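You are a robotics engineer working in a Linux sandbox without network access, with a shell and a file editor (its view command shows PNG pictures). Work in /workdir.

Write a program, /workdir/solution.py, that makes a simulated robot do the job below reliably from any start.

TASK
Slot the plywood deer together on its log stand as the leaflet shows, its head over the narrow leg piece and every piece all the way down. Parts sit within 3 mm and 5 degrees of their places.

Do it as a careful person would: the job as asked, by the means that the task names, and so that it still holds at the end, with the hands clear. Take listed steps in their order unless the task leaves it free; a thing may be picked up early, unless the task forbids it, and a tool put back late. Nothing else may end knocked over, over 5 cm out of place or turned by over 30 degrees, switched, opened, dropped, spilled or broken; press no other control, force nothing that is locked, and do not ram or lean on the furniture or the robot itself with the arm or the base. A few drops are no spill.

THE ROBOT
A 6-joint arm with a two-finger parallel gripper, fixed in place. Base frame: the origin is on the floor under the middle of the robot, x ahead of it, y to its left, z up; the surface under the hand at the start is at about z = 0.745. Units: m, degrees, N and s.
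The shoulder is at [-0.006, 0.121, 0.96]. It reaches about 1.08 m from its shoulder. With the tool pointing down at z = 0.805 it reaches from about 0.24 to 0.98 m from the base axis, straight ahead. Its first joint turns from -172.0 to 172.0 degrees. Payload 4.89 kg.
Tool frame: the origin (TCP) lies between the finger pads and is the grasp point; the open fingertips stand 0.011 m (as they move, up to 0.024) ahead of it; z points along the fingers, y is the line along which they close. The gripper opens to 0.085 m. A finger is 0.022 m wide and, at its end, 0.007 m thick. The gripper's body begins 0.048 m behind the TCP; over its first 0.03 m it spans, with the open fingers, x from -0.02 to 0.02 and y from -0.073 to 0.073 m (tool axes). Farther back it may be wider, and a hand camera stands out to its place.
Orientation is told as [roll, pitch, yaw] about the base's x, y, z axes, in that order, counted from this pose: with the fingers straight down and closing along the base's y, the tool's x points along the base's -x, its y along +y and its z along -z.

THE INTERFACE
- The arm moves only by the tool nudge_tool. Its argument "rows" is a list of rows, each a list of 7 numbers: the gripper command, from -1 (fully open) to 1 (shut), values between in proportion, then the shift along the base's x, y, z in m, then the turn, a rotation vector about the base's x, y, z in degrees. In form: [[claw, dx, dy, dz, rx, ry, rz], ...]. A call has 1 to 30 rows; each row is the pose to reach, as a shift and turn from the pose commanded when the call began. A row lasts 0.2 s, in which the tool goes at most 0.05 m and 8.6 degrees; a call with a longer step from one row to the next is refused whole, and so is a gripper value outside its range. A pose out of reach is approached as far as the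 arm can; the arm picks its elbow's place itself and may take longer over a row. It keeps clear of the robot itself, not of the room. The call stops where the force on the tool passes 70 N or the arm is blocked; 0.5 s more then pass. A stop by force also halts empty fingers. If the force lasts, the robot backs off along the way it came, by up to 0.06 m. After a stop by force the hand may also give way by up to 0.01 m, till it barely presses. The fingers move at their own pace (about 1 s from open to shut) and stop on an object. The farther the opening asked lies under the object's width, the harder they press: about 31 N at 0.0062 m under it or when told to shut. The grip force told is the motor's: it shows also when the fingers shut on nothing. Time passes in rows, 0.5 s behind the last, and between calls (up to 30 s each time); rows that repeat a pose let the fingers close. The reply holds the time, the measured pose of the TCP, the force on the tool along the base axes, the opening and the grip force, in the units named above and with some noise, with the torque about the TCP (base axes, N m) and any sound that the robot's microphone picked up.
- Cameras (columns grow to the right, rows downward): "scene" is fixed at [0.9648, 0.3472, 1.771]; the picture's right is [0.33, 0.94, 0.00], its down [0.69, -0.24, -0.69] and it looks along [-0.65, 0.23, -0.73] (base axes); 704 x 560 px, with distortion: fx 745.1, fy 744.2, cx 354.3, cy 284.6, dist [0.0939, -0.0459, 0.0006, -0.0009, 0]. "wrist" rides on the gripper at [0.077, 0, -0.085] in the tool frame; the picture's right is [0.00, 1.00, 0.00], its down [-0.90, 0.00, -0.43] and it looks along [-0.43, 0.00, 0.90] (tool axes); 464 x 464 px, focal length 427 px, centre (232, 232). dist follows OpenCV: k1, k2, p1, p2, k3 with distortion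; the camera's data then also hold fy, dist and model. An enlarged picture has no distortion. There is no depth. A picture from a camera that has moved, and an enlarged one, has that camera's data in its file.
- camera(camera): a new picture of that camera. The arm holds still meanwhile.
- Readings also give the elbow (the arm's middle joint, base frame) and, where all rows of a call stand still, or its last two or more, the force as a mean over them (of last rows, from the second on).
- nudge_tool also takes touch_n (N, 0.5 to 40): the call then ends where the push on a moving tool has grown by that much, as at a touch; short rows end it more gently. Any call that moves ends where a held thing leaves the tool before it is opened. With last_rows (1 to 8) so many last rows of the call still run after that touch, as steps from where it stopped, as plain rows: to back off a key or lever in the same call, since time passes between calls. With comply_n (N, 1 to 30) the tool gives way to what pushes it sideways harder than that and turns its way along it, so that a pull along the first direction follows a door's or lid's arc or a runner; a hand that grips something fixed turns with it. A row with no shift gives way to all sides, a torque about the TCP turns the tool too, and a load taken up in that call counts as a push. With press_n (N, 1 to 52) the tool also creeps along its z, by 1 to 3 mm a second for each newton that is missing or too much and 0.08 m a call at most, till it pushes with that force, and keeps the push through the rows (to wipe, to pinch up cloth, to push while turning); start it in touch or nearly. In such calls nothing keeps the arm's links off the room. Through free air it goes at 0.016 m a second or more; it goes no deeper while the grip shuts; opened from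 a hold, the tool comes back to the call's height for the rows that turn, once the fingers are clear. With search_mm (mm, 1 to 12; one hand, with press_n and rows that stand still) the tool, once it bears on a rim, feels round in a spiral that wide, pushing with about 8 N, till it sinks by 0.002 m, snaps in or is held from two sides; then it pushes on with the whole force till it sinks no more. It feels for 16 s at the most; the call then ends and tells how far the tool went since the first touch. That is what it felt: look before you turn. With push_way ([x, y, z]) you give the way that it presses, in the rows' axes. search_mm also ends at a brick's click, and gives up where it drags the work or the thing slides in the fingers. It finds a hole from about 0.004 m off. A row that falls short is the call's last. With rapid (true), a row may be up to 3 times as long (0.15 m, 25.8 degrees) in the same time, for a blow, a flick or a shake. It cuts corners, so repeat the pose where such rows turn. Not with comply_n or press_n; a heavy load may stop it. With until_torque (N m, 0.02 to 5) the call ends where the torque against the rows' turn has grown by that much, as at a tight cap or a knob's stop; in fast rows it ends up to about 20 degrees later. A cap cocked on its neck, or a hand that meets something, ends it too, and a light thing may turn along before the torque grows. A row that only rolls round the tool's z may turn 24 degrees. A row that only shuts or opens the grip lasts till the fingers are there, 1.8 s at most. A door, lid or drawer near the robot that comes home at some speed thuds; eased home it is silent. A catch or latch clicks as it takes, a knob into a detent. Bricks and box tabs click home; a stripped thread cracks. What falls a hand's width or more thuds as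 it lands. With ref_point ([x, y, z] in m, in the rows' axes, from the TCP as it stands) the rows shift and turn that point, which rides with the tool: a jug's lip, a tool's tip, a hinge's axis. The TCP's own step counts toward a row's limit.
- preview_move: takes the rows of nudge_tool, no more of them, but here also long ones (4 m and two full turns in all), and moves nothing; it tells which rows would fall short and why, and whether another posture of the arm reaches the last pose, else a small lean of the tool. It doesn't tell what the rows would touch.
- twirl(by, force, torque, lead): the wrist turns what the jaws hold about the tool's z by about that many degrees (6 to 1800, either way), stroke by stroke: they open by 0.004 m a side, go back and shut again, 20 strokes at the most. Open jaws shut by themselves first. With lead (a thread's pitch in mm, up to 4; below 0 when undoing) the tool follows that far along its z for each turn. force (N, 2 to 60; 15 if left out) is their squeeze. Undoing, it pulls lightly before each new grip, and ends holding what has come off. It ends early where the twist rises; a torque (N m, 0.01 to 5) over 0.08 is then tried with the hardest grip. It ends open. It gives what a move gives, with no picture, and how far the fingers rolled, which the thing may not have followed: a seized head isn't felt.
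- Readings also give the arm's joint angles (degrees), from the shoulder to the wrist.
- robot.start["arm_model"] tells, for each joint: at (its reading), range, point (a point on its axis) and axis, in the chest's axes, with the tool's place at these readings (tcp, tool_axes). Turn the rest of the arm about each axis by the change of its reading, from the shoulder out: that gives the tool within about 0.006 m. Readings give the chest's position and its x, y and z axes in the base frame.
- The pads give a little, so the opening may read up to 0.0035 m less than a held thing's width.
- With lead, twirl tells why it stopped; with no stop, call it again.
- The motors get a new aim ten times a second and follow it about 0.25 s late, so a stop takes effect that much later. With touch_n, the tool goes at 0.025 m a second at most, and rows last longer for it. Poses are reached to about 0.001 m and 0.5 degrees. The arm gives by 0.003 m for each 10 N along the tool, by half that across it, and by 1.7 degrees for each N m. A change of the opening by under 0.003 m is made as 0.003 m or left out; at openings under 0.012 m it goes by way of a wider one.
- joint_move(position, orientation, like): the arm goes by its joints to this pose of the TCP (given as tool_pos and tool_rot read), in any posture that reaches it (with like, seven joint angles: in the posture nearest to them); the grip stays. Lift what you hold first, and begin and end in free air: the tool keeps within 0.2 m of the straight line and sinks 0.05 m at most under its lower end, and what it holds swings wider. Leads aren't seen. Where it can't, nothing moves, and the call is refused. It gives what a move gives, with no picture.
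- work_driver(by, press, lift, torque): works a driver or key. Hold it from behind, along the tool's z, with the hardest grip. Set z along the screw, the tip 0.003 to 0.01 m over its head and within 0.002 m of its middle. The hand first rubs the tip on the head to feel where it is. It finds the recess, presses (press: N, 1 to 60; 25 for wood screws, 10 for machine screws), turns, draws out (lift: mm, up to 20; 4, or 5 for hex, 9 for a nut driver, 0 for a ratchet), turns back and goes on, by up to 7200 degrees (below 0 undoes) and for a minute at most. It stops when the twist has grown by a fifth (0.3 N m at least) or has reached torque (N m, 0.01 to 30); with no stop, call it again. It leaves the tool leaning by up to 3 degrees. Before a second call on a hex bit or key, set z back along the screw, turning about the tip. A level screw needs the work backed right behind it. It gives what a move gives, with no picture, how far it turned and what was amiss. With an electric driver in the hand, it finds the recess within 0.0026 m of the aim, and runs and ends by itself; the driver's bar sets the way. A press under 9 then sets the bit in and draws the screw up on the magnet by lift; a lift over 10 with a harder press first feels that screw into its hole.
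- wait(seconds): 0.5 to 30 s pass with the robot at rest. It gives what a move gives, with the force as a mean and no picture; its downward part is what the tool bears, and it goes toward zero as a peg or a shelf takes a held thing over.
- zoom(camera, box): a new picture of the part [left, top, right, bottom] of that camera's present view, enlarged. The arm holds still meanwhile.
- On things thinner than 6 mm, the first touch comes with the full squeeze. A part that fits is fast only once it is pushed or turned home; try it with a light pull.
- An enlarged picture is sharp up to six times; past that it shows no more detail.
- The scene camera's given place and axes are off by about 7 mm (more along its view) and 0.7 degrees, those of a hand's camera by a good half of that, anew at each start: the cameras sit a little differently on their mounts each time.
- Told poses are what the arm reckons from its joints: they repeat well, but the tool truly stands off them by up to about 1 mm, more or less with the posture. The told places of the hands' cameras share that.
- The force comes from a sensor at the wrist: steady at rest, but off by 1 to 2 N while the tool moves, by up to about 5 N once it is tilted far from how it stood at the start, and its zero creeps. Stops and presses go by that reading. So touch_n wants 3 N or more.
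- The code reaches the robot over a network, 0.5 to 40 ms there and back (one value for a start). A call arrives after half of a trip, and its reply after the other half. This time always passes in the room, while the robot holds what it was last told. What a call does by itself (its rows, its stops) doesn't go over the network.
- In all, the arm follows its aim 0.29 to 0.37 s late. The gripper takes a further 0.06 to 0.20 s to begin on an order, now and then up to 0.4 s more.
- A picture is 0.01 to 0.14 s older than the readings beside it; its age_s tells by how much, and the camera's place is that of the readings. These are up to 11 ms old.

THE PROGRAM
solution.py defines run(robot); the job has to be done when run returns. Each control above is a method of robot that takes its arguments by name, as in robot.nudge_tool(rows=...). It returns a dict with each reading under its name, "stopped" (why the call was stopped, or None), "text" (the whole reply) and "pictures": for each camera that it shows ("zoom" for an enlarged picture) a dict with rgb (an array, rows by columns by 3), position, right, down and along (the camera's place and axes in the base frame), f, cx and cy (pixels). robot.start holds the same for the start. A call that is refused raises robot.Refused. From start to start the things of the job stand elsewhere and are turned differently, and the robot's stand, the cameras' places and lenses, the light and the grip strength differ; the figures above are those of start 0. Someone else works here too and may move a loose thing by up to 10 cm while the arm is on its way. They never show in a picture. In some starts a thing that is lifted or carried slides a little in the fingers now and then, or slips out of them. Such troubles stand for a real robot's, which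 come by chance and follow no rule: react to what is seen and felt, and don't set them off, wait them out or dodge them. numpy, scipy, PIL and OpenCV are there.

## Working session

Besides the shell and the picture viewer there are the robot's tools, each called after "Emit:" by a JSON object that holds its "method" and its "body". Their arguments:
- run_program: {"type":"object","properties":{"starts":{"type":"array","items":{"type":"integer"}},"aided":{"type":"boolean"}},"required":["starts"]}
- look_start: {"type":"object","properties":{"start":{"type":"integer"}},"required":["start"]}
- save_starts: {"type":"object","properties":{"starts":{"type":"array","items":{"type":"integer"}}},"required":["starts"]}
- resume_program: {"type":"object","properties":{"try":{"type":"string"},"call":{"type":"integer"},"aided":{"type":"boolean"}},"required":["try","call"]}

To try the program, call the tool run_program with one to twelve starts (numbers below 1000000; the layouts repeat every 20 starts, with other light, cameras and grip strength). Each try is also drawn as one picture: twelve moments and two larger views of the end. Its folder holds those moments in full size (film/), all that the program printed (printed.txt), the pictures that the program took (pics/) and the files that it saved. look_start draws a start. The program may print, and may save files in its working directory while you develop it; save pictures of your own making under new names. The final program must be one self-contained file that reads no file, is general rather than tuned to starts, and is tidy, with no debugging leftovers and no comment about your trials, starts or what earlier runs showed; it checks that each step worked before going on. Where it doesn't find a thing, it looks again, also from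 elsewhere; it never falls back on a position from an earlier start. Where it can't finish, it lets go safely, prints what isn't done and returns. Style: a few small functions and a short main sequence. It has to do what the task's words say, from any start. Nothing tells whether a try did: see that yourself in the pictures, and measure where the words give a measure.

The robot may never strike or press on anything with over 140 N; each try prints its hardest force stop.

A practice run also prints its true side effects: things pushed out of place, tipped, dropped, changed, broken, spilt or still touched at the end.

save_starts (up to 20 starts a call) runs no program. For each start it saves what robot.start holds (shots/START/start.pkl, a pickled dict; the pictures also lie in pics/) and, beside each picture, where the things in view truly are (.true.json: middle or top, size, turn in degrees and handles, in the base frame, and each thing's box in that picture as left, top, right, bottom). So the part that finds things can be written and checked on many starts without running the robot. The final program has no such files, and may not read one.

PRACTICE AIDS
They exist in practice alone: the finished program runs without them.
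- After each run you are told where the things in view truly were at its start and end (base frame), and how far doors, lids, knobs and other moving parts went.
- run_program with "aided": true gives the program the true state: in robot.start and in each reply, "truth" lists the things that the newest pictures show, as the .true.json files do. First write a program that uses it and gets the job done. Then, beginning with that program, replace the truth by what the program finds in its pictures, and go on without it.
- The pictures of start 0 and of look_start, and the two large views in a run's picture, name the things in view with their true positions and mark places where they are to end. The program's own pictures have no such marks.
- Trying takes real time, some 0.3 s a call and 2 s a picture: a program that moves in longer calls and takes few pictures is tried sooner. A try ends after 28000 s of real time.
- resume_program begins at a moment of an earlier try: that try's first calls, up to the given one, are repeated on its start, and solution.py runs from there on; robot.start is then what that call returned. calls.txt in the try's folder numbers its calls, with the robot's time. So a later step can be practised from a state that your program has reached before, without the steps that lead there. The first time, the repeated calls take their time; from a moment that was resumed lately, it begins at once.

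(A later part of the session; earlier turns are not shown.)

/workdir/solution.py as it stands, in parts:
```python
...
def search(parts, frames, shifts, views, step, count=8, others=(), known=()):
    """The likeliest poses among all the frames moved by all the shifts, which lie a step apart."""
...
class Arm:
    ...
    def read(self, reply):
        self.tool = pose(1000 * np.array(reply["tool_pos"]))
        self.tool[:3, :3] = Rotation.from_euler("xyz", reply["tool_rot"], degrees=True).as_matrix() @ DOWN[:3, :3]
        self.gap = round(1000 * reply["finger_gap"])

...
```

```bash
cd /workdir && sed -n 330,760p solution.py
```

```text
        shift = shift[np.arange(len(points)), merit.argmax(1)]
        return points, pixels + shift[:, None] * across, across, peak.any(1)

    def unexplained(self, known):
        """1 at each pixel, but 0 where the known solids may show edges."""
        mask = np.ones(self.rgb.shape[:2], np.float32)
        for plate, frame in known:
            points = apply(frame, plate.marks)
            pixels, radii = np.clip(self.project(points), -999, 9999), plate.blot * self.scale(points) + 1
            for pixel, radius in zip(np.rint(pixels).astype(int).tolist(), np.rint(radii).astype(int).tolist()):
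                cv2.circle(mask, pixel, radius, 0, -1)
        return mask

    def strays(self, known, points, radius):
        """How dense the sharp edges that belong to none of the known solids are round each point."""
        sharp = np.clip(norm(self.gradients(1), axis=0).max(2) / 10 - 1, 0, 1) * self.unexplained(known + self.blocks)
        mass = cv2.GaussianBlur(sharp, (0, 0), radius * np.median(self.scale(points)), borderType=cv2.BORDER_CONSTANT)
        return map_coordinates(mass, self.project(points).T[::-1], order=1)

    def evidence(self, reach, known):
        """How strong an edge lies within reach (pixels) of each pixel, for 16 directions; signed, then unsigned."""
        mask = self.unexplained(known)
        gx, gy = self.gradients(max(1, int(reach / 3))) * mask[..., None]
        signed, unsigned = [], []
        disc = cv2.getStructuringElement(cv2.MORPH_ELLIPSE, (2 * int(reach) + 1,) * 2)
        for angle in np.arange(16) * np.pi / 8:
            nx, ny = float(np.cos(angle)), float(np.sin(angle))
            slope, skew = gx * nx + gy * ny, norm(gx * ny - gy * nx, axis=2)
            signed.append(slope @ LIGHTNESS - 2 * skew)
            unsigned.append(norm(slope, axis=2) - 2 * skew)
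        maps = [cv2.dilate(np.clip((strength - 5) / 30, 0, 1), disc) for strength in signed + unsigned]
        maps = np.array([np.maximum(cv2.GaussianBlur(m, (0, 0), reach / 2), UNKNOWN * (1 - mask)) for m in maps])
        maps[:, [0, -1]] = maps[:, :, [0, -1]] = UNKNOWN
        return maps


def settle(errors, state, slack, reach):
    """The state that makes the errors small, heeding outliers less and less, and straying little beyond the slack."""
    error = np.concatenate(errors(state))
    jacobian = np.stack([np.concatenate(errors(state + d)) - error for d in 1e-3 * np.eye(len(state))], 1) / 1e-3
    for width in (0.6, 0.4, 0.3, 0.2, 0.2):
        weighted = jacobian.T / ((width * reach) ** 2 + error ** 2) / 6
        step = np.linalg.solve(weighted @ jacobian + np.diag(slack ** -2), weighted @ error + state / slack ** 2)
        state, error = state - step, error - jacobian @ step
    return state


def fit(parts, frame, slack, views, others=(), reaches=(3, 1.5, 0.8, 0.4), mount_slack=()):
    """Moves a rigid group of solids until its edges lie on the pictures' edges.

    slack is how far it may be off along and about its own axes; with mount_slack the cameras move too.
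    Gives the frame and the share of its edges that the pictures bear out; of three or more, the worst is left out.
    """
    slack, told = np.array([*slack, *mount_slack], float), [view.camera for view in views]
    state = np.zeros(len(slack))

    def cameras(x):
        return [camera @ pose(x[6:9], x[9:]) for camera in told] if mount_slack else told

    def errors(x):
        moved = frame @ pose(x[:3], x[3:6]) @ inv(now)
        return [(np.sum((view.project(apply(moved, points), camera) - pixels) * across, 1) / view.scale(points))[seen]
                for view, camera, (points, pixels, across, seen) in zip(views, cameras(x), traces)]

    for reach in reaches:
        now = frame @ pose(state[:3], state[3:6])
        traces = [view.trace(carried(now, parts), list(others), reach) for view in views]
        state = settle(errors, state, slack, reach)
        for view, camera in zip(views, cameras(state)):
            view.camera = camera
    shares = []
    for view, error, (points, *_) in zip(views, errors(state), traces):
        tolerance = max(0.8 * reaches[-1], 0.8 / view.scale(now[:3, 3]))
        shares.append((np.sum(np.abs(error) < tolerance) + 0.1) / max(len(points), 40))
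    return frame @ pose(state[:3], state[3:6]), harmonic_mean(sorted(shares)[len(views) > 2:])


def support(view, parts, frames, shifts, step, others, known):
    """How well the picture bears out each frame moved by each shift; edges that overlap in it count once."""
    cell, every = step * view.scale(frames[0][:3, 3]), 1 + sum(len(plate.rim) for plate, _ in parts) // 70
    maps, back = view.evidence(max(1.5, 0.6 * cell), list(known)) - UNKNOWN, inv(view.camera)
    offsets, scores = (shifts @ back[:3, :3].T).T.astype(np.float32)[:, None], []
    for frame in frames:
        points, pixels, across, sign = view.edges(carried(frame, parts), list(others), every)
        way = np.round(np.arctan2(across[:, 1], across[:, 0]) * 8 / np.pi) + 8 * (sign < 0)
        kind = (way % 16 + 16 * (sign == 0)).astype(np.int32)[:, None]
        x, y, z = apply(back, points).T.astype(np.float32)[:, :, None] + offsets
        column, row = [np.clip(float(view.f) * v / z + float(c + 0.5), 0, n - 1).astype(np.int32)
                       for v, c, n in zip((x, y), view.centre, view.size.tolist())]
        _, group, sizes = np.unique(pixels // cell @ (1e4, 4) + way % 8 // 2, return_inverse=True, return_counts=True)
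        found = maps.ravel()[(kind * maps.shape[1] + row) * maps.shape[2] + column]
        scores.append(np.float32(1 / sizes[group]) @ found)
    return np.array(scores)


def search(parts, frames, shifts, views, step, count=8, others=(), known=()):
    """The likeliest poses among all the frames moved by all the shifts, which lie a step apart."""
    scores, best = sum(support(view, parts, frames, shifts, step, others, known) for view in views), []
    for index in np.argsort(-scores, axis=None)[:250 * count]:
        frame = pose(shifts[index % len(shifts)]) @ frames[index // len(shifts)]
        if not any(close(frame, other, 2.1 * step, 4 * step) for other in best):
            best.append(frame)
        if len(best) == count:
            break
    return best


def best_fit(parts, guesses, *how):
    return max((fit(parts, guess, *how) for guess in guesses), key=lambda found: found[1])


def locate(parts, frames, shifts, views, step, slack, others=(), count=8):
    """Searches, then fits the likeliest poses; gives the best frame and its share."""
    guesses = search(parts, frames, shifts, views, step, count, known=others)
    return best_fit(parts, guesses, slack, views, others, (step, step / 2, step / 4, max(step / 8, 0.4)))


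def read_slots(view, stand):
    """The bare stand's frame, centred on its two dark slots and turned so that the shorter one is at +x."""
    steps, dark = spread(40, 1), []
    for x in (34, -34):
        pixels = view.project(apply(stand, grid(x + spread(9, 1), steps, [25])))
        light = map_coordinates(view.rgb.sum(2), pixels.T[::-1], order=1).reshape(-1, len(steps))
        dark.append(steps[light[6:-6].min(0) < 0.55 * np.minimum(light[0], light[-1])])
    if abs(len(dark[0]) - len(dark[1])) < 4:
        raise Trouble("the stand's slots cannot be told apart")
    return stand @ pose(np.concatenate(dark).mean() * Y) @ (ORIGIN if len(dark[0]) < len(dark[1]) else ABOUT)


def spot_board(view, middle):
    """The frame of the cool-coloured board on the warm table, y away from the robot, and the warmest spot on it."""
    soft, cell = cv2.GaussianBlur(view.rgb, (0, 0), 1.5), 5
    warmth = np.clip((soft[..., 0] - soft[..., 2]) / (soft.sum(2) + 30), -0.05, 0.15)
    axis = spread(1300, cell)
    ground, best = grid(axis, axis, [0]), (-np.inf,)
    too_far = norm(ground, axis=1).reshape(len(axis), -1) > 950
    for yaw in range(0, 180, 3):
        frame = pose((*middle[:2], BOARD_TOP), yaw * Z)
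        pixels = view.project(apply(frame, ground)).reshape(len(axis), -1, 2).astype(np.float32)
        plan = cv2.remap(np.dstack([warmth, np.ones_like(warmth)]), pixels, None, cv2.INTER_LINEAR)
        inner, outer = [cv2.boxFilter(plan, -1, (BOARD_SIZE[::-1] + rim) // cell, normalize=False) for rim in (0, 60)]
        contrast = (outer - inner)[..., 0] / ((outer - inner)[..., 1] + 600) - inner[..., 0] / (inner[..., 1] + 1)
        contrast[too_far | (inner[..., 1] < 0.7 * BOARD_SIZE.prod() / cell ** 2)] = -1
        if contrast.max() > best[0]:
            spot = ground[contrast.argmax()]
            inland = np.all(np.abs(ground - spot)[:, :2] <= BOARD_SIZE / 2 - 65, 1)
            blobs = np.where(inland, cv2.blur(plan[..., 0], (22, 22)).ravel(), -1)
            best = contrast.max(), frame @ pose(spot), apply(frame, ground[blobs.argmax()])
    contrast, board, blob = best
    if contrast < 0.025:
        return None, None
    return board if board[:3, 1] @ (board[:3, 3] - middle) > 0 else board @ ABOUT, blob


# ---------------------------------------------------------------- the arm

class Arm:
    """Moves the tool, keeping track of the pose last commanded and of whether the fingers hold something."""
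    UPPER, FORE, SIDEWAYS, WRIST, HAND = 425, 392, 134, 100, 242

    def __init__(self, robot):
        self.robot, self.claw, self.holding = robot, -1.0, 0
        self.shoulder = 1000 * np.add(robot.start["chest position"], robot.start["arm_model"]["point"][0])
        self.read(robot.start)
        self.commanded = self.tool

    def read(self, reply):
        self.tool = pose(1000 * np.array(reply["tool_pos"]))
        self.tool[:3, :3] = Rotation.from_euler("xyz", reply["tool_rot"], degrees=True).as_matrix() @ DOWN[:3, :3]
        self.gap = round(1000 * reply["finger_gap"])

    def bearing(self, point):
        return np.degrees(np.arctan2(*(point - self.shoulder)[1::-1]))

    def wrist_joints(self, tool):
        """Where the wrist's joints would stand, or None if the pose is too far, too near or too twisted."""
        centre = apply(tool, -self.HAND * Z) - self.shoulder
        pan = np.arctan2(centre[1], centre[0]) - np.arcsin(min(self.SIDEWAYS / norm(centre[:2]), 1))
        axis = np.array([-np.sin(pan), np.cos(pan), 0])
        out = unit(np.cross(tool[:3, 2], axis))
        joints = np.array([centre - self.WRIST * out, centre - self.WRIST * out - self.SIDEWAYS * axis])
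        span = norm(joints[1])
        if not 300 < span < self.UPPER + self.FORE - 5 or tool[:3, 0] @ out > 0.965 or tool[2, 2] > -0.5:
            return None
        bend = np.arccos((self.UPPER ** 2 + span ** 2 - self.FORE ** 2) / (2 * self.UPPER * span))
        return joints + self.shoulder if np.degrees(np.arcsin(joints[1, 2] / span) + bend) < 100 else None

    def coordinates(self, tool):
        """Radius, bearing, height, lean and spin: straight lines in these keep the joints in range."""
        bearing = self.bearing(tool[:3, 3])
        lean = unit(np.cross(tool[:3, 2], Z)) * np.degrees(np.arccos(min(-tool[2, 2], 1)))
        spin = (turn_of(pose(turn=-lean) @ tool @ DOWN)[2] - bearing + 192) % 360 + bearing - 192
        return np.array([norm((tool[:3, 3] - self.shoulder)[:2]), bearing, tool[2, 3], *lean, spin])

    def path(self, start, goal, step):
        """Poses from start to goal, at most about a step apart, that begin and end gently."""
        a, b = self.coordinates(start), self.coordinates(goal)
        length = norm((b - a)[:3] * (1, np.radians(max(a[0], b[0])), 1))
        angle = norm((b - a)[3:6]) + abs(b[6] - a[6])
        count = int(1.6 * max(length / step, angle / min(step / 2, 7.5))) + 1
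        frames = []
        for share in (1 - np.cos(np.pi * np.arange(1, count + 1) / count)) / 2:
            radius, bearing, height, *lean, spin = a + share * (b - a)
            at = apply(pose((*self.shoulder[:2], height), bearing * Z), radius * X)
            frames.append(pose(at, lean) @ pose(turn=spin * Z) @ DOWN)
        return frames

    def send(self, frames, **options):
        """Runs one call; gives why it was stopped, if it was."""
        rows = [[self.claw, *(f - self.commanded)[:3, 3] / 1000, *turn_of(f @ inv(self.commanded))] for f in frames]
        reply = self.robot.nudge_tool(rows=np.array(rows).tolist(), **options)
        self.read(reply)
        # The tool lands a little off each aim, so the reckoning follows its readings only in part.
        error = inv(frames[-1]) @ self.tool
        self.commanded = frames[-1] @ pose(0.3 * error[:3, 3], 0.3 * turn_of(error))
        if reply["stopped"] or "out of reach" in reply["text"]:
            self.commanded = self.tool
        if self.holding and (self.gap < self.holding - 3.5 or "left the tool" in reply["text"]):
            self.holding = 0
            raise Trouble("it slipped out of the fingers")
        return reply["stopped"]

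    def move(self, goal, step=40):
        frames = self.path(self.commanded, goal, step) + [goal]
        while frames:
            stretch, frames = frames[:21], frames[21:]
            if self.send(stretch) or not close(self.tool, stretch[-1], 6, 3):
                raise Trouble("the arm did not arrive")

    def unfold(self):
        """Takes the hand out to where it can turn without meeting the robot."""
        outward = (self.tool[:3, 3] - self.shoulder) * (1, 1, 0)
        self.move(pose(unit(outward) * max(0, 500 - norm(outward))) @ self.tool)

    def swing(self, angle):
        self.move(pose(self.shoulder, angle * Z) @ pose(-self.shoulder) @ self.tool)

    def feel(self, goal):
        """Goes slowly to the goal, past whatever gives way, until something bears the tool."""
        for _ in range(8):
            before, frames = self.tool, self.path(self.commanded, goal, 4)[:29]
            self.send(frames + frames[-1:], touch_n=6)
            if close(self.tool, goal, 2, 2) or close(self.tool, before, 0.5, 2):
                return

    def feel_round(self):
        """Feels round on a rim until the held thing sinks in, and pushes it down."""
        self.send([self.commanded] * 3, press_n=8, search_mm=2, push_way=[0, 0, -1])
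        self.commanded = self.tool

    def jaws(self, opening):
        self.claw, self.holding = 1 - 2 * min(opening / FULL_OPENING, 1), 0
        self.send([self.commanded] * 6)


# ---------------------------------------------------------------- the job

SURE, SEEN, POOR = 0.55, 0.4, 0.28  # shares of a model's edges that the pictures bear out
ON_BOARD, FREE = (4, 4, 0.5, 0.01, 0.01, 3), (4, 4, 3, 4, 4, 4)  # slacks for a fit
HEADROOM, SHOVE = 88, 60
SHOVE_YAWS = (90, -90, 0, 180, 60, -60, 120, -120, 30, -30, 150, -150)
MOST_STEPS = 20


def resting(piece, turn, spot):
    """The piece turned like that, its middle over the spot and its lowest corner level with it."""
    frame = pose(spot) @ turn @ pose(-piece.middle)
    return raised(frame, spot[2] - lowest([(piece, frame)]))


def sits(piece, frame, seats):
    """Whether the piece is all the way down in one of the seats."""
    return any(close(frame @ pose(piece.middle), seat @ pose(piece.middle), 2.2, 3) for seat in seats)


def all_turns(piece):
    """Every way in which the piece can be turned, to about 15 degrees."""
    for roll in range(0 if piece.crosswise else -90, 91, 15):
        yaws = np.linspace(0, 360, int(24 * np.cos(np.radians(roll))) + 1, endpoint=False)
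        for yaw, pitch in product(yaws, range(0, 360, 15)):
            yield pose(turn=yaw * Z) @ pose(turn=roll * X) @ pose(turn=pitch * Y)


def resting_turns(piece):
    """Ways to set a piece down, ranked: upright, on a side edge, upside down, flat with its top to the robot."""
    for rank, pitches in enumerate([[0], [90, -90], [180]] if piece.crosswise else [[0]], 1):
        yaws = (90, -90, 45, -45, 135, -135, 0, 180)
        yield rank, [pose(turn=yaw * Z) @ pose(turn=pitch * Y) for yaw, pitch in product(yaws, pitches)]
    yield 4, [pose(turn=(yaw - roll) * Z) @ pose(turn=roll * X) for roll, yaw in product((90, -90), (0, 30, -30))]


class Job:
    def __init__(self, robot):
        self.robot, self.arm = robot, Arm(robot)
        self.cameras = {name: View(picture) for name, picture in robot.start["pictures"].items()}
        self.lens = inv(self.arm.tool) @ self.cameras["wrist"].camera
        self.mount = ORIGIN  # how the hand's camera truly sits, from where it is told to
        self.board = self.stand = None
        self.floor = BOARD_TOP
        self.fixtures = []   # the leaflet and the holders
        self.loose = {}      # piece: its frame
        self.fitted = []     # the pieces that are in their seats
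        self.homes = {}      # piece: its frame in its holder
        self.last_seen = {}  # piece: its frame when it was last seen or let go
        self.held = []       # the piece in the hand, with its frame in the tool's
        self.missed = []     # tool poses at which a grip failed

    # what stands where

    def deer(self, *new):
        return [LOG] + [(piece, piece.seats[0]) for piece in [*self.fitted, *new]]

    def seats(self, piece):
        return [self.stand @ seat for seat in piece.seats]

    def things(self, but=None):
        deer = [] if self.stand is None else carried(self.stand, self.deer())
        return [solid for solid in [*self.fixtures, *self.loose.items(), *deer] if solid[0] is not but]

    def known(self):
        """Everything whose edges are to be expected in a picture."""
        return self.things() + carried(self.board, [BOARD, LABEL])

    def free(self, tool, solids, points, margin, height=0):
        """Whether the arm reaches the pose with these solids clear of the points, and that high over the board."""
        joints, solids = self.arm.wrist_joints(tool), carried(tool, solids)
        if joints is None or lowest(solids) < self.floor + max(height, margin):
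            return False
        return norm(points - joints[:, None], axis=2).min() > 75 and not clashes(solids, points, margin)

    def travel(self, goal):
        """Goes up, across and down by the lowest free way; tells whether there was one."""
        arm, points, solids = self.arm, cloud_of(self.things()), hand(self.arm.gap) + self.held
        height = HEADROOM if norm((goal - arm.tool)[:2, 3]) > 30 else 0
        if not self.free(goal, solids, points, 2):
            return False
        for up, down in sorted(product((0, 20, 40, 60, 80, 105, 130, 160, 200), repeat=2), key=sum):
            start, end = raised(arm.tool, up), raised(goal, down)
            if (all(self.free(f, solids, points, 8, height) for f in (start, end))
                    and all(self.free(f, solids, points, 8, height) for f in arm.path(start, end, 25))
                    and all(self.free(f, solids, points, 2) for f in arm.path(end, goal, 20))):
                for frame in compress((start, end, goal), (up, True, down)):
                    arm.move(frame, 30 if self.held else 40)
                return True
        return False

    # looking

    def snap(self, camera, target, radius):
        """An enlarged picture round the target."""
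        wide, tool, solids = self.cameras[camera], self.arm.tool, hand(self.arm.gap)
        if camera == "wrist":
            wide.camera, solids = tool @ self.lens @ self.mount, solids[:7]
        half = np.clip(radius * wide.scale(target), wide.size.min() / 12, wide.size.min() / 2)
        middle = np.clip(wide.project(target), half, wide.size - half)
        reply = self.robot.zoom(camera=camera, box=np.rint([*middle - half, *middle + half]).astype(int).tolist())
        view = View(reply["pictures"]["zoom"], carried(tool, solids + self.held))
        if camera == "wrist":
            view.camera = view.camera @ self.mount
        return view

    def open_wide(self):
        """Takes the empty fingers out of the middle of the picture, where there is room."""
        arm, points = self.arm, cloud_of(self.things())
        if not self.held and arm.gap < FULL_OPENING - 3 and self.free(arm.tool, hand(FULL_OPENING), points, 10):
            arm.jaws(FULL_OPENING)

    def look(self, target, turn, distance, radius, lean=15):
        """A picture of the target from the hand, seen from the robot's side turned by about that angle."""
        for back, swing, tilt in product((0, 60), (0, 25, -25, 60, -60, 120), (lean, 0, 30, -15)):
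            tool = pose(turn=(self.arm.bearing(target) + turn + swing) * Z) @ pose(turn=-tilt * Y) @ DOWN
            tool[:3, 3] = target - apply(tool @ self.lens, (distance + back) * Z)
            if self.travel(tool):
                self.open_wide()
                return self.snap("wrist", target, radius)
        raise Trouble("there is no place to look from")

    def look_round(self, target, distance, radius, turns=(-32, 32), lean=15):
        """A picture from each of the turns, beginning at the end that is nearer to how the hand stands."""
        spin = self.arm.coordinates(self.arm.tool)[6] - self.arm.bearing(target)
        order = 1 if abs(turns[0] - spin) < abs(turns[-1] - spin) else -1
        return [self.look(target, turn, distance, radius, lean) for turn in turns[::order]][::order]

    def spots(self, *first):
        """Where to look for something: these places first, then all over the board."""
        tiles = [(-215, 0), (215, 0), (0, 0), *product((-290, -100, 100, 290), (90, -110))]
        return [np.array([*spot[:2], self.floor]) for spot in [*first, *apply(self.board, np.insert(tiles, 2, 0, 1))]]

    def shifts(self, spot, reach, step, heights=(0,)):
        """Shifts from the spot that stay on this side of the leaflet, whose drawings look like the kit."""
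        shifts = grid(spread(reach, step), spread(reach, step), heights)
        return shifts[apply(inv(self.board), spot + shifts)[:, 1] < BOARD_SIZE[1] / 2 + 15]

    def find_board(self):
        """Finds the board with the fixed camera, the arm swung aside if need be; gives where the stand seems to be."""
        for swing in (-30, 60, -30):
            view = View(self.robot.camera(camera="scene")["pictures"]["scene"])
            self.board, blob = spot_board(view, self.arm.shoulder)
            if self.board is not None:
                return blob
            self.arm.swing(swing)
        raise Lost("no sign of the kit's board")

    def find_stand(self, near):
        """Finds the stand with whatever is fitted to it, the way round that it was; gives the close picture."""
        heading = 0 if self.stand is None else turn_of(self.stand)[2]
        slack = ON_BOARD if self.homes else (4, 4, 8, 0.01, 0.01, 3)
        for spot in self.spots(near):
            views = [self.look(spot + 20 * Z, 0, 360, 200, lean=0)]
            frames = [pose(spot, (heading + yaw) * Z) for yaw in spread(88, 8)]
            frame, share = locate(self.deer(), frames, self.shifts(spot, 140, 4), views, 4, slack)
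            if share > SEEN:
                views = [self.look(apply(frame, 26 * Z), 0, 260, 100 if self.fitted else 75, lean=0)]
                frame, share = locate(self.deer(), [frame], grid(spread(12, 2), spread(12, 2), [0]), views, 5, slack)
                if share > SURE:
                    self.stand = frame
                    return views
        raise (Lost if self.homes else Trouble)("no sign of the stand")

    def calibrate(self, views):
        """Finds how the hand's camera truly sits, and the stand with it, from pictures taken all round."""
        slack, mount_slack, reaches = (6, 6, 4, 0.01, 0.01, 3), (4, 4, 4, 0.5, 0.5, 0.5), (8, 5, 3, 1.5, 0.8, 0.4)
        for turn, lean in ((35, 10), (85, 0), (-35, 15), (-85, -12)):
            views.append(self.look(apply(self.stand, 26 * Z), turn, 220, 60, lean))
            told = views[0].camera
            stand, share = fit([LOG], self.stand, slack, views, (), reaches, mount_slack)
            if share < SEEN:
                raise Trouble("the pictures of the stand do not agree")
            self.stand, self.mount = stand, self.mount @ inv(told) @ views[0].camera
        self.floor = self.stand[2, 3]
```

```bash
cd /workdir && sed -n 760,1146p solution.py
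```

```text
    def watch_deer(self, *new):
        """Measures where the stand is now; gives the pictures, and whether they show it."""
        views = self.look_round(apply(self.stand, (42 + 12 * len(self.fitted)) * Z), 280, 110)
        frames = [self.stand @ pose(turn=yaw * Z) for yaw in spread(12, 4)]
        parts, shifts = self.deer(*new), grid(spread(30, 3), spread(30, 3), [0])
        guesses = [self.stand] + search(parts, frames, shifts, views, 3, count=2)
        stand, share = best_fit(parts, guesses, (3, 3, 0.1, 0.01, 0.01, 2), views)
        if share > POOR:
            self.stand = stand
        return views, share > POOR

    def note(self, piece, frame, views):
        """Measures the piece near that frame; notes and tells whether the pictures bear it out."""
        holder = [] if self.homes else [(piece.holder, frame)]
        frame, share = fit([(piece, ORIGIN)], frame, FREE, views, self.things() + holder, (6, 3, 1.5, 0.8, 0.4))
        if share > SURE:
            self.loose[piece] = frame
        return share > SURE

    def inspect(self, piece, frame):
        return self.note(piece, frame, self.look_round(apply(frame, piece.middle), 240, piece.size / 2 + 15))

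    def find_upright(self, piece, spot, views):
        frames = [resting(piece, pose(turn=yaw * Z), spot) for yaw in range(0, 180 if piece.crosswise else 360, 10)]
        frame, share = locate([(piece, ORIGIN)], frames, self.shifts(spot, 150, 5), views, 5, FREE, self.things())
        return share > POOR and self.inspect(piece, frame)

    def odds(self, piece, points, views):
        """How likely it is that a piece lies round each of the points."""
        strays = [view.strays(self.known(), points, piece.size / 4) for view in views]
        return np.exp(np.log(np.add(strays, 0.004)).mean(0))

    def find_fallen(self, piece, spot):
        """Finds what is out of place near the spot, looks at that closely, and tries the piece on it in every way."""
        step, turns = piece.size / 25 + 2, (-75, 0, 75)
        points = spot + self.shifts(spot, 170, step, np.arange(-5, 175, step))
        odds = self.odds(piece, points, self.look_round(spot + 20 * Z, 380, 220, turns, lean=0))
        odds *= np.exp(-(norm((points - spot)[:, :2], axis=1) / 200) ** 2)
        for _ in range(2):
            if odds.max() < 0.012:
                break
            target = points[odds.argmax()]
            near = norm(points - target, axis=1) < piece.size / 2 + 45
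            views = self.look_round(target, 280, piece.size / 2 + 50, turns, lean=0)
            shifts = points[near][np.argsort(-odds[near] * self.odds(piece, points[near], views))[:800]] - target
            frames = [pose(target) @ turn @ pose(-piece.middle) for turn in all_turns(piece)]
            frame, share = locate([(piece, ORIGIN)], frames, shifts, views, step, FREE, self.known(), count=30)
            if self.note(piece, frame, views) or share > SEEN and self.inspect(piece, frame):
                return True
            odds[near] = 0
        return False

    def find_again(self, piece):
        """Looks where the piece was let go or would have dropped into, then round that place, then further afield."""
        frame = self.last_seen[piece]
        if norm((frame - self.stand)[:2, 3]) < 130:
            self.watch_deer()
        places = [place for place in [*self.seats(piece), self.homes[piece]]
                  if close(raised(place, (frame - place)[2, 3]), frame, 20, 60)]
        if lowest([(piece, frame)]) < self.floor + 30:
            places.append(frame)
        if any(self.inspect(piece, place) for place in places):
            return
        if not any(self.find_fallen(piece, spot) for spot in self.spots(apply(frame, piece.middle))):
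            raise Lost(f"no sign of the {piece.name}")

    def survey(self):
        """Looks over the board until it has seen all the pieces standing; gives the wide pictures."""
        missing, taken = PIECES, []
        for spot in self.spots():
            views = self.look_round(spot + 20 * Z, 380, 220)
            missing = [piece for piece in missing if not self.find_upright(piece, spot, views)]
            taken += views
            if not missing:
                break
        return taken

    def measure_board(self, views):
        frames = [self.board @ pose(turn=yaw * Z) for yaw in spread(4, 2)]
        shifts = grid(spread(60, 6), spread(48, 6), [0]) @ self.board[:3, :3].T
        board, share = locate([BOARD], frames, shifts, views, 6, ON_BOARD, carried(self.stand, [LOG]), count=3)
        if share > POOR:
            self.board = board

    def take_stock(self):
        """Finds the board, the stand and the pieces."""
        blob = self.find_board()
        self.stand, self.fixtures, self.loose = None, carried(self.board, [LEAFLET]), {}
        self.arm.unfold()
        views = self.find_stand(blob)
        self.stand = read_slots(views[0], self.stand)
        self.calibrate(views)
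        self.measure_board(self.survey())
        self.fixtures = carried(self.board, [LEAFLET]) + [(piece.holder, frame) for piece, frame in self.loose.items()]
        self.homes = {piece: self.loose.get(piece, raised(self.board, 50)) for piece in PIECES}
        self.last_seen = dict(self.homes)

    # planning

    def rests(self, piece):
        """Free places on the board to set the piece down, as (rank, frame)."""
        points, spots = cloud_of(self.things(piece)), apply(self.board, grid(spread(300, 50), spread(100, 50), [0]))
        room = np.array([norm(points[:, :2] - spot[:2], axis=1).min() for spot in spots]) - piece.size / 2
        stretch = np.abs(norm(spots - self.arm.shoulder, axis=1) - 680)
        spots = spots[np.argsort(0.02 * stretch - np.minimum(room, 25))[:8]]
        return [(rank, resting(piece, pose(turn=self.arm.bearing(spot) * Z) @ turn, (*spot[:2], self.floor)))
                for rank, turns in resting_turns(piece) for spot, turn in product(spots, turns)]

    def usable(self, tool, width, points):
        """Whether the open hand can come to this pose along its fingers, and be lifted from it."""
        opened, lift = hand(min(width + 14, FULL_OPENING)), max(40, self.floor + HEADROOM + 70 - tool[2, 3])
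        return (all(self.free(tool @ pose(-back * Z), opened, points, 0.3) for back in (0, 15, 30, 50))
                and self.arm.wrist_joints(raised(tool, lift)) is not None)

    def destination(self, piece, grip, width, goals):
        """The best of the (rank, frame) goals that this grip serves, as (cost, frame); seats have rank 0."""
        points, served = cloud_of(self.things(piece)), []
        for rank, goal in goals:
            if served and rank:
                break
            tool = goal @ grip
            if (not rank or not clashes([(piece, goal)], points, 8)) and self.usable(tool, width, points):
                away = self.stand[:3, 0] + unit((tool[:3, 3] - self.arm.shoulder) * (1, 1, 0))
                served.append((100 * rank + 10 * tool[2, 2] + 0.1 * tool[:3, 0] @ away, goal))
        return min(served, key=lambda way: way[0], default=(np.inf, None))

    def choose_grip(self, piece):
        """A grip and its width: one that serves the seat if there is one, else one that serves a better rest."""
        points, frame = cloud_of(self.things()), self.loose[piece]
        grips = [(grip, width) for grip, width in piece.grips if self.usable(frame @ grip, width, points)
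                 and not any(close(frame @ grip, tool, 4, 8) for tool in self.missed)]
        for goals in ([(0, seat) for seat in self.seats(piece)], self.rests(piece)):
            costs = [self.destination(piece, grip, width, goals)[0] + (20 if width > 6 else 0) for grip, width in grips]
            if min(costs, default=np.inf) < np.inf:
                return grips[np.argmin(costs + 0.01 * np.arange(len(costs)))]
        return None, None

    def ways_out(self, own, points):
        """Headings along the board that take a piece's own points away from the others, the best first."""
        beside, rooms = KDTree(points[points[:, 2] > own[:, 2].min() + 1]), {}
        for heading in range(0, 360, 15):
            way = apply(pose(turn=heading * Z), SHOVE * X)
            gaps = [min(beside.query(own + share * way)[0].min(), 35) for share in (0.15, 0.3, 0.6, 1, 1)]
            if min(gaps) > 2 and np.all(np.abs(apply(inv(self.board), own.mean(0) + way)[:2]) < BOARD_SIZE / 2 - 15):
                rooms[heading] = np.prod(gaps)
        return sorted(rooms, key=rooms.get, reverse=True)

    def choose_shove(self, piece):
        """The tool's first and last pose in a push with shut fingers that brings the piece into the open."""
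        own, points = cloud_of([(piece, self.loose[piece])]), cloud_of(self.things(piece))
        middle = (*own.mean(0)[:2], max(own[:, 2].min(), self.floor) + 2.5 + fingertip(0))
        for heading, yaw, aside in product(self.ways_out(own, points), SHOVE_YAWS, (0, 6, -6)):
            line = [pose(middle, heading * Z) @ pose((x, aside, 0), yaw * Z) @ DOWN for x in range(-110, SHOVE, 5)]
            touch = np.argmax([clashes(carried(tool, hand(0)), own, 2) for tool in line])
            stroke = line[max(touch - 1, 0):touch + SHOVE // 5]
            if all(self.free(tool, hand(0), points, 2) for tool in [*stroke, raised(stroke[0], 30)]):
                return stroke[0], stroke[-1]
        raise Lost(f"there is no way to get at the {piece.name}")

    # picking up

    def shove(self, piece):
        """Pushes a piece that is hemmed in out into the open."""
        arm, (start, end) = self.arm, self.choose_shove(piece)
        arm.jaws(0)
        if not self.travel(raised(start, 30)):
            raise Trouble("there is no free way to it")
        del self.loose[piece]
        arm.feel(start)
        arm.feel(pose((end - start)[:3, 3]) @ arm.tool)
        self.last_seen[piece] = pose((arm.tool - start)[:3, 3]) @ self.last_seen[piece]
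        arm.move(raised(pose(0.05 * (start - end)[:3, 3]) @ arm.tool, 40), 15)

    def last_look(self, piece, frame):
        """The frame of a piece that the hand hovers over, once a new picture shows that it is still there."""
        spot = pose(apply(frame, piece.middle))
        view, parts = self.snap("wrist", spot[:3, 3], piece.size / 2 + 10), carried(inv(spot), [(piece, frame)])
        now, share = fit(parts, spot, (1, 1, 0.1, 0.2, 0.2, 1), [view], self.things(), (2, 1, 0.5))
        if share < SEEN or not close(now, spot, 2.5, 3):
            raise Trouble("it is no longer where it was")
        return now @ inv(spot) @ frame

    def pick(self, piece, grip, width):
        """Comes to the piece along the fingers and shuts them on it."""
        arm, frame = self.arm, self.loose[piece]
        back = max(30, np.max(-apply(inv(grip), piece.hull)[:, 2]) + 34) if width == 6 else 40
        arm.jaws(width + 14)
        self.missed.append(frame @ grip)
        if not self.travel(frame @ grip @ pose(-back * Z)):
            raise Trouble("there is no free way to it")
        frame = self.last_look(piece, self.loose.pop(piece))
        arm.move(frame @ grip @ pose(-(back - 8) * Z))
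        arm.feel(frame @ grip)
        if not close(arm.tool, frame @ grip, 2, 3):
            raise Trouble("the fingers met something")
        arm.jaws(0)
        if not width - 3.5 < arm.gap < width + 2:
            raise Trouble("the fingers did not close on it")
        offset = (inv(arm.tool) @ frame - inv(grip))[:3, 3] * (1, 0, 1)  # the pads centre it along y
        arm.holding, self.held = arm.gap, [(piece, pose(offset) @ inv(grip))]
        self.missed.pop()

    # putting in

    def push_home(self):
        """Straightens a piece that is askew in its slots and pushes it down: wedged, it would lift the deer."""
        (piece, hold), arm = self.held[0], self.arm
        for seat in self.seats(piece):
            if close(arm.tool @ hold, seat, piece.lap - 2, 30):
                arm.feel(raised(seat @ inv(hold), -1))
                return close(arm.tool @ hold, seat, 3, 3)
        return False

    def side_view(self, target):
        """A picture from the fixed camera, its place corrected by the deer that it shows; none if that is hidden."""
        view, slack = self.snap("scene", (target + apply(self.stand, 26 * Z)) / 2, 100), (10, 10, 10, 0.7, 0.7, 0.7)
        guesses = search(self.deer(), [self.stand], grid(spread(45, 3), spread(45, 3), [0]), [view], 3, 4, view.blocks)
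        seen, share = best_fit(self.deer(), guesses, slack, [view])
        view.camera = self.stand @ inv(seen) @ view.camera
        return [view] if share > SURE else []

    def fit_hold(self, views):
        """Measures the held piece, which may have slid between the pads; tells whether the pictures show it."""
        (piece, hold), tool, things = self.held[0], self.arm.tool, self.things()
        pads, play = tool @ pose(12 * Z), 0.3 if self.arm.holding < 8 else 2
        own = inv(pads) @ tool @ hold
        kept, kept_share = fit([(piece, own)], pads, (0.3, 0.4, 0.3, play, 0.2, play), views, things, (1.5, 0.8, 0.5))
        frames = [kept @ pose(turn=angle * Y) for angle in spread(27, 3)]
        shifts = grid(spread(6, 2), [0], np.arange(-2, 21, 2)) @ pads[:3, :3].T
        guesses = search([(piece, own)], frames, shifts, views, 2, others=views[0].blocks)
        slid, share = best_fit([(piece, own)], guesses, (3, 0.3, 3, play, 4, play), views, things, (2, 1, 0.5))
        if max(share, kept_share) < POOR:
            return False
        self.held = [(piece, inv(tool) @ (slid if share > kept_share + 0.25 / len(views) ** 2 else kept) @ own)]
        return True

    def measure_hold(self, to_seat):
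        """Measures the deer and the held piece, from the hand and, if the arm is not in the way, from the side."""
        piece, hold = self.held[0]
        foot = apply(self.arm.tool @ hold, piece.middle * (1, 1, 0.3))
        views = [self.snap("wrist", foot, piece.size / 3 + 45)]
        stand, share = fit(self.deer(), self.stand, (2, 2, 0.1, 0.01, 0.01, 1), views)
        if to_seat and share > SEEN:
            self.stand = stand
            views += self.side_view(foot)
        for view in views:
            view.blocks.pop()  # the held piece, which is now the one to be measured
        if not (self.fit_hold(views) or self.fit_hold(views[:1])):
            raise Trouble("it no longer sits well in the fingers")
        if to_seat and share <= SEEN:
            self.find_stand(self.stand[:3, 3])

    def aim(self, to_seat):
        """Where the held piece is to go, whether that is its seat, and the tool's pose there."""
        piece, hold = self.held[0]
        seats = [(0, seat) for seat in self.seats(piece) if to_seat]
        cost, goal = self.destination(piece, inv(hold), self.arm.holding, seats + self.rests(piece))
        if goal is None:
            raise Trouble("there is nowhere to put it")
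        return goal, bool(cost < 50), goal @ inv(hold)

    def hover(self, tool, to_seat, gap):
        """Carries the held piece to that gap over where it begins to enter its slots, or over its rest."""
        goal = raised(tool, gap + (self.held[0][0].lap if to_seat else 0))
        if close(goal, self.arm.tool, 20, 15):
            self.arm.move(goal, 7)
        elif not self.travel(goal):
            raise Trouble("there is no free way to carry it")

    def line_up(self, to_seat):
        """Brings the piece over its goal, and corrects until a new measurement agrees."""
        goal, to_seat, tool = self.aim(to_seat)
        for _ in range(4):
            self.hover(tool, to_seat, 22)
            self.measure_hold(to_seat)
            before, (goal, to_seat, tool) = tool, self.aim(to_seat)
            if close(before, tool, 2, 2):
                break
        return goal, to_seat, tool

    def slot_in(self, seat, tool):
        """Lowers the held piece into its slots, feeling round if it catches; tells whether it went down."""
        arm = self.arm
        arm.feel(raised(tool, -1))
        if (arm.tool - tool)[2, 3] > 1.5:
            arm.feel_round()
        if (arm.tool - tool)[2, 3] > 3:
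            self.measure_hold(to_seat=True)
        return close(arm.tool @ self.held[0][1], seat, 5, 4)

    def put(self, piece):
        """Brings the held piece into its seat, or onto the board to grip it anew; tells whether it is the seat."""
        arm = self.arm
        arm.move(raised(arm.tool, 16 if lowest(carried(arm.tool, self.held)) < self.floor + 5 else piece.lap + 4), 5)
        for wish in (True, True, True, False):
            goal, to_seat, tool = self.line_up(to_seat=wish)
            self.hover(tool, to_seat, 12)
            if not to_seat:
                break
            if self.slot_in(goal, tool):
                return True
            arm.move(raised(arm.tool, piece.lap + 15 - (arm.tool - tool)[2, 3]), 6)
        arm.feel(raised(tool, -4))
        return False

    def let_go(self):
        """Opens the fingers a little and draws them back."""
        arm = self.arm
        for piece, hold in self.held:
            self.last_seen[piece] = arm.tool @ hold
        self.held = []
        arm.jaws(arm.gap + 14)
        if arm.wrist_joints(arm.tool @ pose(-55 * Z)) is not None:
            arm.move(arm.tool @ pose(-55 * Z), 15)

    def free_hand(self):
        """After a trouble: lowers what the hand still holds until something bears it, and lets go."""
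        arm = self.arm
        with suppress(Trouble):
            if arm.holding:
                arm.feel(raised(arm.tool, self.floor - lowest(carried(arm.tool, self.held))))
        with suppress(Trouble):
            self.let_go()

    def check(self, new):
        """Measures the deer with the new piece in it; what is not in its seat does not count as fitted."""
        views, there = self.watch_deer(new)
        if not there:
            self.find_stand(self.stand[:3, 3])
            views, _ = self.watch_deer(new)
        self.fitted.append(new)
        for piece in list(self.fitted):
            seats = self.seats(piece)
            guesses = [seats[0], raised(seats[0], 4), self.last_seen[piece]]
            frame, share = best_fit([(piece, ORIGIN)], guesses, [2] * 6, views, self.things(piece), (2, 1, 0.5))
            self.last_seen[piece] = frame
            if share < SEEN or not sits(piece, frame, seats):
                self.fitted.remove(piece)

    # the sequence

    def todo(self):
        return [piece for piece in PIECES if piece not in self.fitted]

    def fit_in(self, piece):
        """Brings the piece into its seat, or at least to where it can be gripped better."""
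        if piece not in self.loose:
            self.find_again(piece)
        frame = self.last_seen[piece] = self.loose[piece]
        if sits(piece, frame, self.seats(piece)):
            del self.loose[piece]
            self.fitted.append(piece)
            return
        grip, width = self.choose_grip(piece)
        if grip is None:
            self.shove(piece)
            return
        self.pick(piece, grip, width)
        seated = self.push_home() or self.put(piece)
        self.let_go()
        if seated:
            self.check(piece)

    def step(self):
        """Does the next thing; a trouble leaves the hand free for another go."""
        try:
            if self.homes:
                self.fit_in(self.todo()[0])
            else:
                self.take_stock()
        except (Trouble, self.robot.Refused) as trouble:
            print(f"{self.todo()[0].name}: {trouble}")
            self.free_hand()


def run(robot):
    job = Job(robot)
    try:
        for _ in range(MOST_STEPS):
            job.step()
            if not job.todo():
                return
    except Lost as lost:
        print(lost)
        job.free_hand()
    print("Not fitted:", ", ".join(piece.name for piece in job.todo()))
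```

```bash
cd /workdir && python - <<'E'
import ast,re
src=open('solution.py').read()
t=ast.parse(src)
names=set()
for n in ast.walk(t):
    if isinstance(n,(ast.FunctionDef,ast.ClassDef)): names.add(n.name)
    if isinstance(n,ast.Import): names|={a.asname or a.name for a in n.names}
    if isinstance(n,ast.ImportFrom): names|={a.asname or a.name for a in n.names}
for n in t.body:
    if isinstance(n,ast.Assign):
        for x in ast.walk(n):
            if isinstance(x,ast.Name) and isinstance(x.ctx,ast.Store): names.add(x.id)
for nm in sorted(names):
    if len(re.findall(r'\b'+nm+r'\b',src))<2: print('unused',nm)
print([l for l in src.splitlines() if re.search(r'open\(|truth|pickle|imwrite|debug',l)])
E
cp solution.py dev/final_plain_v1.py; md5sum solution.py
```

```text
unused run
[]
db089eb57e1fb6c7606922a5a7cc945d  solution.py
```

Emit:
{"method": "run_program", "body": {"starts": [300,301,302,303,304,305,306,307,308,309]}}

```text
start 300: the program ran to its end; ended at 514 s after 218 calls; force stops 0; side effects: none; picture: runs/036_start300/film.png
truly, at the start (base frame, m): narrow leg piece middle [0.03, 0.665, 0.793], turned 0.0 degrees; wide leg piece middle [0.37, 0.77, 0.793], turned 0.0 degrees; deer body middle [0.0, 0.77, 0.791], turned 0.0 degrees; antler piece middle [0.435, 0.665, 0.784], turned 0.0 degrees; deer tail middle [0.34, 0.645, 0.773], turned 0.0 degrees
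truly, at the end (base frame, m): narrow leg piece middle [0.234, 0.73, 0.805], turned -90.0 degrees; wide leg piece middle [0.166, 0.73, 0.805], turned 90.0 degrees; deer body middle [0.215, 0.73, 0.849], turned 0.0 degrees; antler piece middle [0.258, 0.73, 0.895], turned -90.0 degrees; deer tail middle [0.149, 0.73, 0.844], turned -89.0 degrees; slotted log stand middle [0.2, 0.729, 0.767], turned 0.0 degrees; deer kit board middle [0.2, 0.695, 0.754], turned 0.0 degrees; deer leaflet middle [0.2, 0.985, 0.878], turned 0.0 degrees
antlers: it slipped out of the fingers
tail: it slipped out of the fingers

start 301: the program ran to its end; ended at 330 s after 152 calls; force stops 0; side effects: none; picture: runs/036_start301/film.png
truly, at the start (base frame, m): narrow leg piece middle [0.13, 0.665, 0.793], turned 0.0 degrees; wide leg piece middle [0.47, 0.77, 0.793], turned 0.0 degrees; deer body middle [0.1, 0.77, 0.791], turned 0.0 degrees; antler piece middle [0.535, 0.665, 0.784], turned 0.0 degrees; deer tail middle [0.44, 0.645, 0.773], turned 0.0 degrees; deer kit board middle [0.3, 0.695, 0.754], turned 0.0 degrees
truly, at the end (base frame, m): narrow leg piece middle [0.334, 0.73, 0.805], turned 90.0 degrees; wide leg piece middle [0.266, 0.73, 0.805], turned -90.0 degrees; deer body middle [0.314, 0.73, 0.849], turned 0.0 degrees; antler piece middle [0.357, 0.73, 0.895], turned -90.0 degrees; deer tail middle [0.248, 0.73, 0.845], turned -90.0 degrees; slotted log stand middle [0.3, 0.729, 0.767], turned 0.0 degrees; deer kit board middle [0.3, 0.695, 0.754], turned 0.0 degrees; deer leaflet middle [0.377, 0.984, 0.878], turned 2.0 degrees

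start 302: the program ran to its end; ended at 340 s after 157 calls; force stops 0; side effects: none; picture: runs/036_start302/film.png
truly, at the start (base frame, m): narrow leg piece middle [0.03, 0.715, 0.793], turned 0.0 degrees; wide leg piece middle [0.37, 0.82, 0.793], turned 0.0 degrees; deer body middle [0.0, 0.82, 0.791], turned 0.0 degrees; antler piece middle [0.435, 0.715, 0.784], turned 0.0 degrees; deer tail middle [0.34, 0.695, 0.773], turned 0.0 degrees; deer kit board middle [0.2, 0.745, 0.754], turned 0.0 degrees; slotted log stand middle [0.2, 0.779, 0.767], turned 0.0 degrees
truly, at the end (base frame, m): narrow leg piece middle [0.234, 0.78, 0.805], turned 90.0 degrees; wide leg piece middle [0.166, 0.78, 0.805], turned -90.0 degrees; deer body middle [0.215, 0.78, 0.849], turned 0.0 degrees; antler piece middle [0.257, 0.78, 0.895], turned 90.0 degrees; deer tail middle [0.148, 0.78, 0.844], turned -90.0 degrees; slotted log stand middle [0.2, 0.779, 0.767], turned 0.0 degrees; deer kit board middle [0.2, 0.745, 0.754], turned 0.0 degrees; deer leaflet middle [0.2, 1.035, 0.878], turned 0.0 degrees

start 303: the program ran to its end; ended at 343 s after 161 calls; force stops 0; side effects: none; picture: runs/036_start303/film.png
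truly, at the start (base frame, m): narrow leg piece middle [0.18, 0.665, 0.793], turned 0.0 degrees; wide leg piece middle [0.52, 0.77, 0.793], turned 0.0 degrees; deer body middle [0.15, 0.77, 0.791], turned 0.0 degrees; antler piece middle [0.585, 0.665, 0.784], turned 0.0 degrees; deer tail middle [0.49, 0.645, 0.773], turned 0.0 degrees
truly, at the end (base frame, m): narrow leg piece middle [0.384, 0.73, 0.805], turned -90.0 degrees; wide leg piece middle [0.316, 0.73, 0.805], turned -90.0 degrees; deer body middle [0.364, 0.73, 0.849], turned -1.0 degrees; antler piece middle [0.407, 0.73, 0.895], turned -91.0 degrees; deer tail middle [0.298, 0.731, 0.844], turned -90.0 degrees; slotted log stand middle [0.35, 0.729, 0.767], turned 0.0 degrees; deer kit board middle [0.35, 0.695, 0.754], turned 0.0 degrees; deer leaflet middle [0.359, 0.996, 0.878], turned 0.0 degrees

start 304: the program ran to its end; ended at 335 s after 153 calls; force stops 0; side effects: none; picture: runs/036_start304/film.png
truly, at the start (base frame, m): narrow leg piece middle [0.03, 0.615, 0.793], turned 0.0 degrees; wide leg piece middle [0.37, 0.72, 0.793], turned 0.0 degrees; deer body middle [0.0, 0.72, 0.791], turned 0.0 degrees; antler piece middle [0.435, 0.615, 0.784], turned 0.0 degrees; deer tail middle [0.34, 0.595, 0.773], turned 0.0 degrees; slotted log stand middle [0.2, 0.679, 0.767], turned 0.0 degrees; deer kit board middle [0.2, 0.645, 0.754], turned 0.0 degrees
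truly, at the end (base frame, m): narrow leg piece middle [0.234, 0.68, 0.805], turned -90.0 degrees; wide leg piece middle [0.167, 0.68, 0.805], turned -90.0 degrees; deer body middle [0.215, 0.68, 0.849], turned 0.0 degrees; antler piece middle [0.257, 0.68, 0.895], turned -90.0 degrees; deer tail middle [0.149, 0.679, 0.844], turned 90.0 degrees; slotted log stand middle [0.2, 0.679, 0.767], turned 0.0 degrees; deer kit board middle [0.2, 0.645, 0.754], turned 0.0 degrees; deer leaflet middle [0.179, 0.942, 0.878], turned 1.0 degrees

start 305: the program ran to its end; ended at 328 s after 154 calls; force stops 0; side effects: none; picture: runs/036_start305/film.png
truly, at the start (base frame, m): narrow leg piece middle [0.13, 0.665, 0.793], turned 0.0 degrees; wide leg piece middle [0.47, 0.77, 0.793], turned 0.0 degrees; deer body middle [0.1, 0.77, 0.791], turned 0.0 degrees; antler piece middle [0.535, 0.665, 0.784], turned 0.0 degrees; deer tail middle [0.44, 0.645, 0.773], turned 0.0 degrees; deer kit board middle [0.3, 0.695, 0.754], turned 0.0 degrees; slotted log stand middle [0.3, 0.729, 0.767], turned 0.0 degrees
truly, at the end (base frame, m): narrow leg piece middle [0.334, 0.73, 0.805], turned 90.0 degrees; wide leg piece middle [0.266, 0.73, 0.805], turned -90.0 degrees; deer body middle [0.314, 0.73, 0.849], turned -1.0 degrees; antler piece middle [0.357, 0.729, 0.895], turned -91.0 degrees; deer tail middle [0.248, 0.73, 0.844], turned 90.0 degrees; slotted log stand middle [0.3, 0.729, 0.767], turned 0.0 degrees; deer kit board middle [0.3, 0.695, 0.754], turned 0.0 degrees; deer leaflet middle [0.369, 0.991, 0.878], turned 1.0 degrees

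start 306: the program ran to its end; ended at 417 s after 186 calls; force stops 0; side effects: none; picture: runs/036_start306/film.png
truly, at the start (base frame, m): narrow leg piece middle [0.03, 0.665, 0.793], turned 0.0 degrees; wide leg piece middle [0.37, 0.77, 0.793], turned 0.0 degrees; deer body middle [0.0, 0.77, 0.791], turned 0.0 degrees; antler piece middle [0.435, 0.665, 0.784], turned 0.0 degrees; deer tail middle [0.34, 0.645, 0.773], turned 0.0 degrees; slotted log stand middle [0.2, 0.729, 0.767], turned 0.0 degrees; deer kit board middle [0.2, 0.695, 0.754], turned 0.0 degrees
truly, at the end (base frame, m): narrow leg piece middle [0.234, 0.73, 0.805], turned 90.0 degrees; wide leg piece middle [0.166, 0.73, 0.805], turned -90.0 degrees; deer body middle [0.215, 0.73, 0.849], turned -1.0 degrees; antler piece middle [0.257, 0.729, 0.895], turned 89.0 degrees; deer tail middle [0.148, 0.73, 0.844], turned 89.0 degrees; slotted log stand middle [0.2, 0.729, 0.767], turned 0.0 degrees; deer kit board middle [0.2, 0.695, 0.754], turned 0.0 degrees; deer leaflet middle [0.21, 0.987, 0.878], turned 0.0 degrees
narrow leg piece: it slipped out of the fingers

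start 307: the program ran to its end; ended at 376 s after 172 calls; force stops 0; side effects: none; picture: runs/036_start307/film.png
truly, at the start (base frame, m): narrow leg piece middle [0.18, 0.615, 0.793], turned 0.0 degrees; wide leg piece middle [0.52, 0.72, 0.793], turned 0.0 degrees; deer body middle [0.15, 0.72, 0.791], turned 0.0 degrees; antler piece middle [0.585, 0.615, 0.784], turned 0.0 degrees; deer tail middle [0.49, 0.595, 0.773], turned 0.0 degrees; deer kit board middle [0.35, 0.645, 0.754], turned 0.0 degrees; slotted log stand middle [0.35, 0.679, 0.767], turned 0.0 degrees
truly, at the end (base frame, m): narrow leg piece middle [0.383, 0.68, 0.805], turned 90.0 degrees; wide leg piece middle [0.315, 0.681, 0.805], turned 90.0 degrees; deer body middle [0.364, 0.681, 0.849], turned 0.0 degrees; antler piece middle [0.406, 0.68, 0.895], turned 90.0 degrees; deer tail middle [0.297, 0.681, 0.844], turned 90.0 degrees; slotted log stand middle [0.349, 0.68, 0.767], turned 0.0 degrees; deer kit board middle [0.35, 0.645, 0.754], turned 0.0 degrees; deer leaflet middle [0.288, 0.941, 0.878], turned -1.0 degrees

start 308: the program ran to its end; ended at 347 s after 168 calls; force stops 0; side effects: none; picture: runs/036_start308/film.png
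truly, at the start (base frame, m): narrow leg piece middle [0.13, 0.615, 0.793], turned 0.0 degrees; wide leg piece middle [0.47, 0.72, 0.793], turned 0.0 degrees; deer body middle [0.1, 0.72, 0.791], turned 0.0 degrees; antler piece middle [0.535, 0.615, 0.784], turned 0.0 degrees; deer tail middle [0.44, 0.595, 0.773], turned 0.0 degrees
truly, at the end (base frame, m): narrow leg piece middle [0.334, 0.68, 0.805], turned 90.0 degrees; wide leg piece middle [0.266, 0.68, 0.805], turned -90.0 degrees; deer body middle [0.314, 0.68, 0.849], turned 0.0 degrees; antler piece middle [0.357, 0.68, 0.895], turned 90.0 degrees; deer tail middle [0.247, 0.68, 0.844], turned 91.0 degrees; slotted log stand middle [0.3, 0.679, 0.767], turned 0.0 degrees; deer kit board middle [0.3, 0.645, 0.754], turned 0.0 degrees; deer leaflet middle [0.3, 0.939, 0.878], turned 2.0 degrees

start 309: the program ran to its end; ended at 333 s after 153 calls; force stops 0; side effects: none; picture: runs/036_start309/film.png
truly, at the start (base frame, m): narrow leg piece middle [0.23, 0.615, 0.793], turned 0.0 degrees; wide leg piece middle [0.57, 0.72, 0.793], turned 0.0 degrees; deer body middle [0.2, 0.72, 0.791], turned 0.0 degrees; antler piece middle [0.635, 0.615, 0.784], turned 0.0 degrees; deer tail middle [0.54, 0.595, 0.773], turned 0.0 degrees; slotted log stand middle [0.4, 0.679, 0.767], turned 0.0 degrees; deer kit board middle [0.4, 0.645, 0.754], turned 0.0 degrees
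truly, at the end (base frame, m): narrow leg piece middle [0.434, 0.68, 0.805], turned 90.0 degrees; wide leg piece middle [0.366, 0.68, 0.805], turned 90.0 degrees; deer body middle [0.415, 0.68, 0.849], turned 0.0 degrees; antler piece middle [0.457, 0.68, 0.895], turned 90.0 degrees; deer tail middle [0.348, 0.68, 0.844], turned -90.0 degrees; slotted log stand middle [0.4, 0.679, 0.767], turned 0.0 degrees; deer kit board middle [0.4, 0.645, 0.754], turned 0.0 degrees; deer leaflet middle [0.397, 0.936, 0.878], turned 0.0 degrees
```

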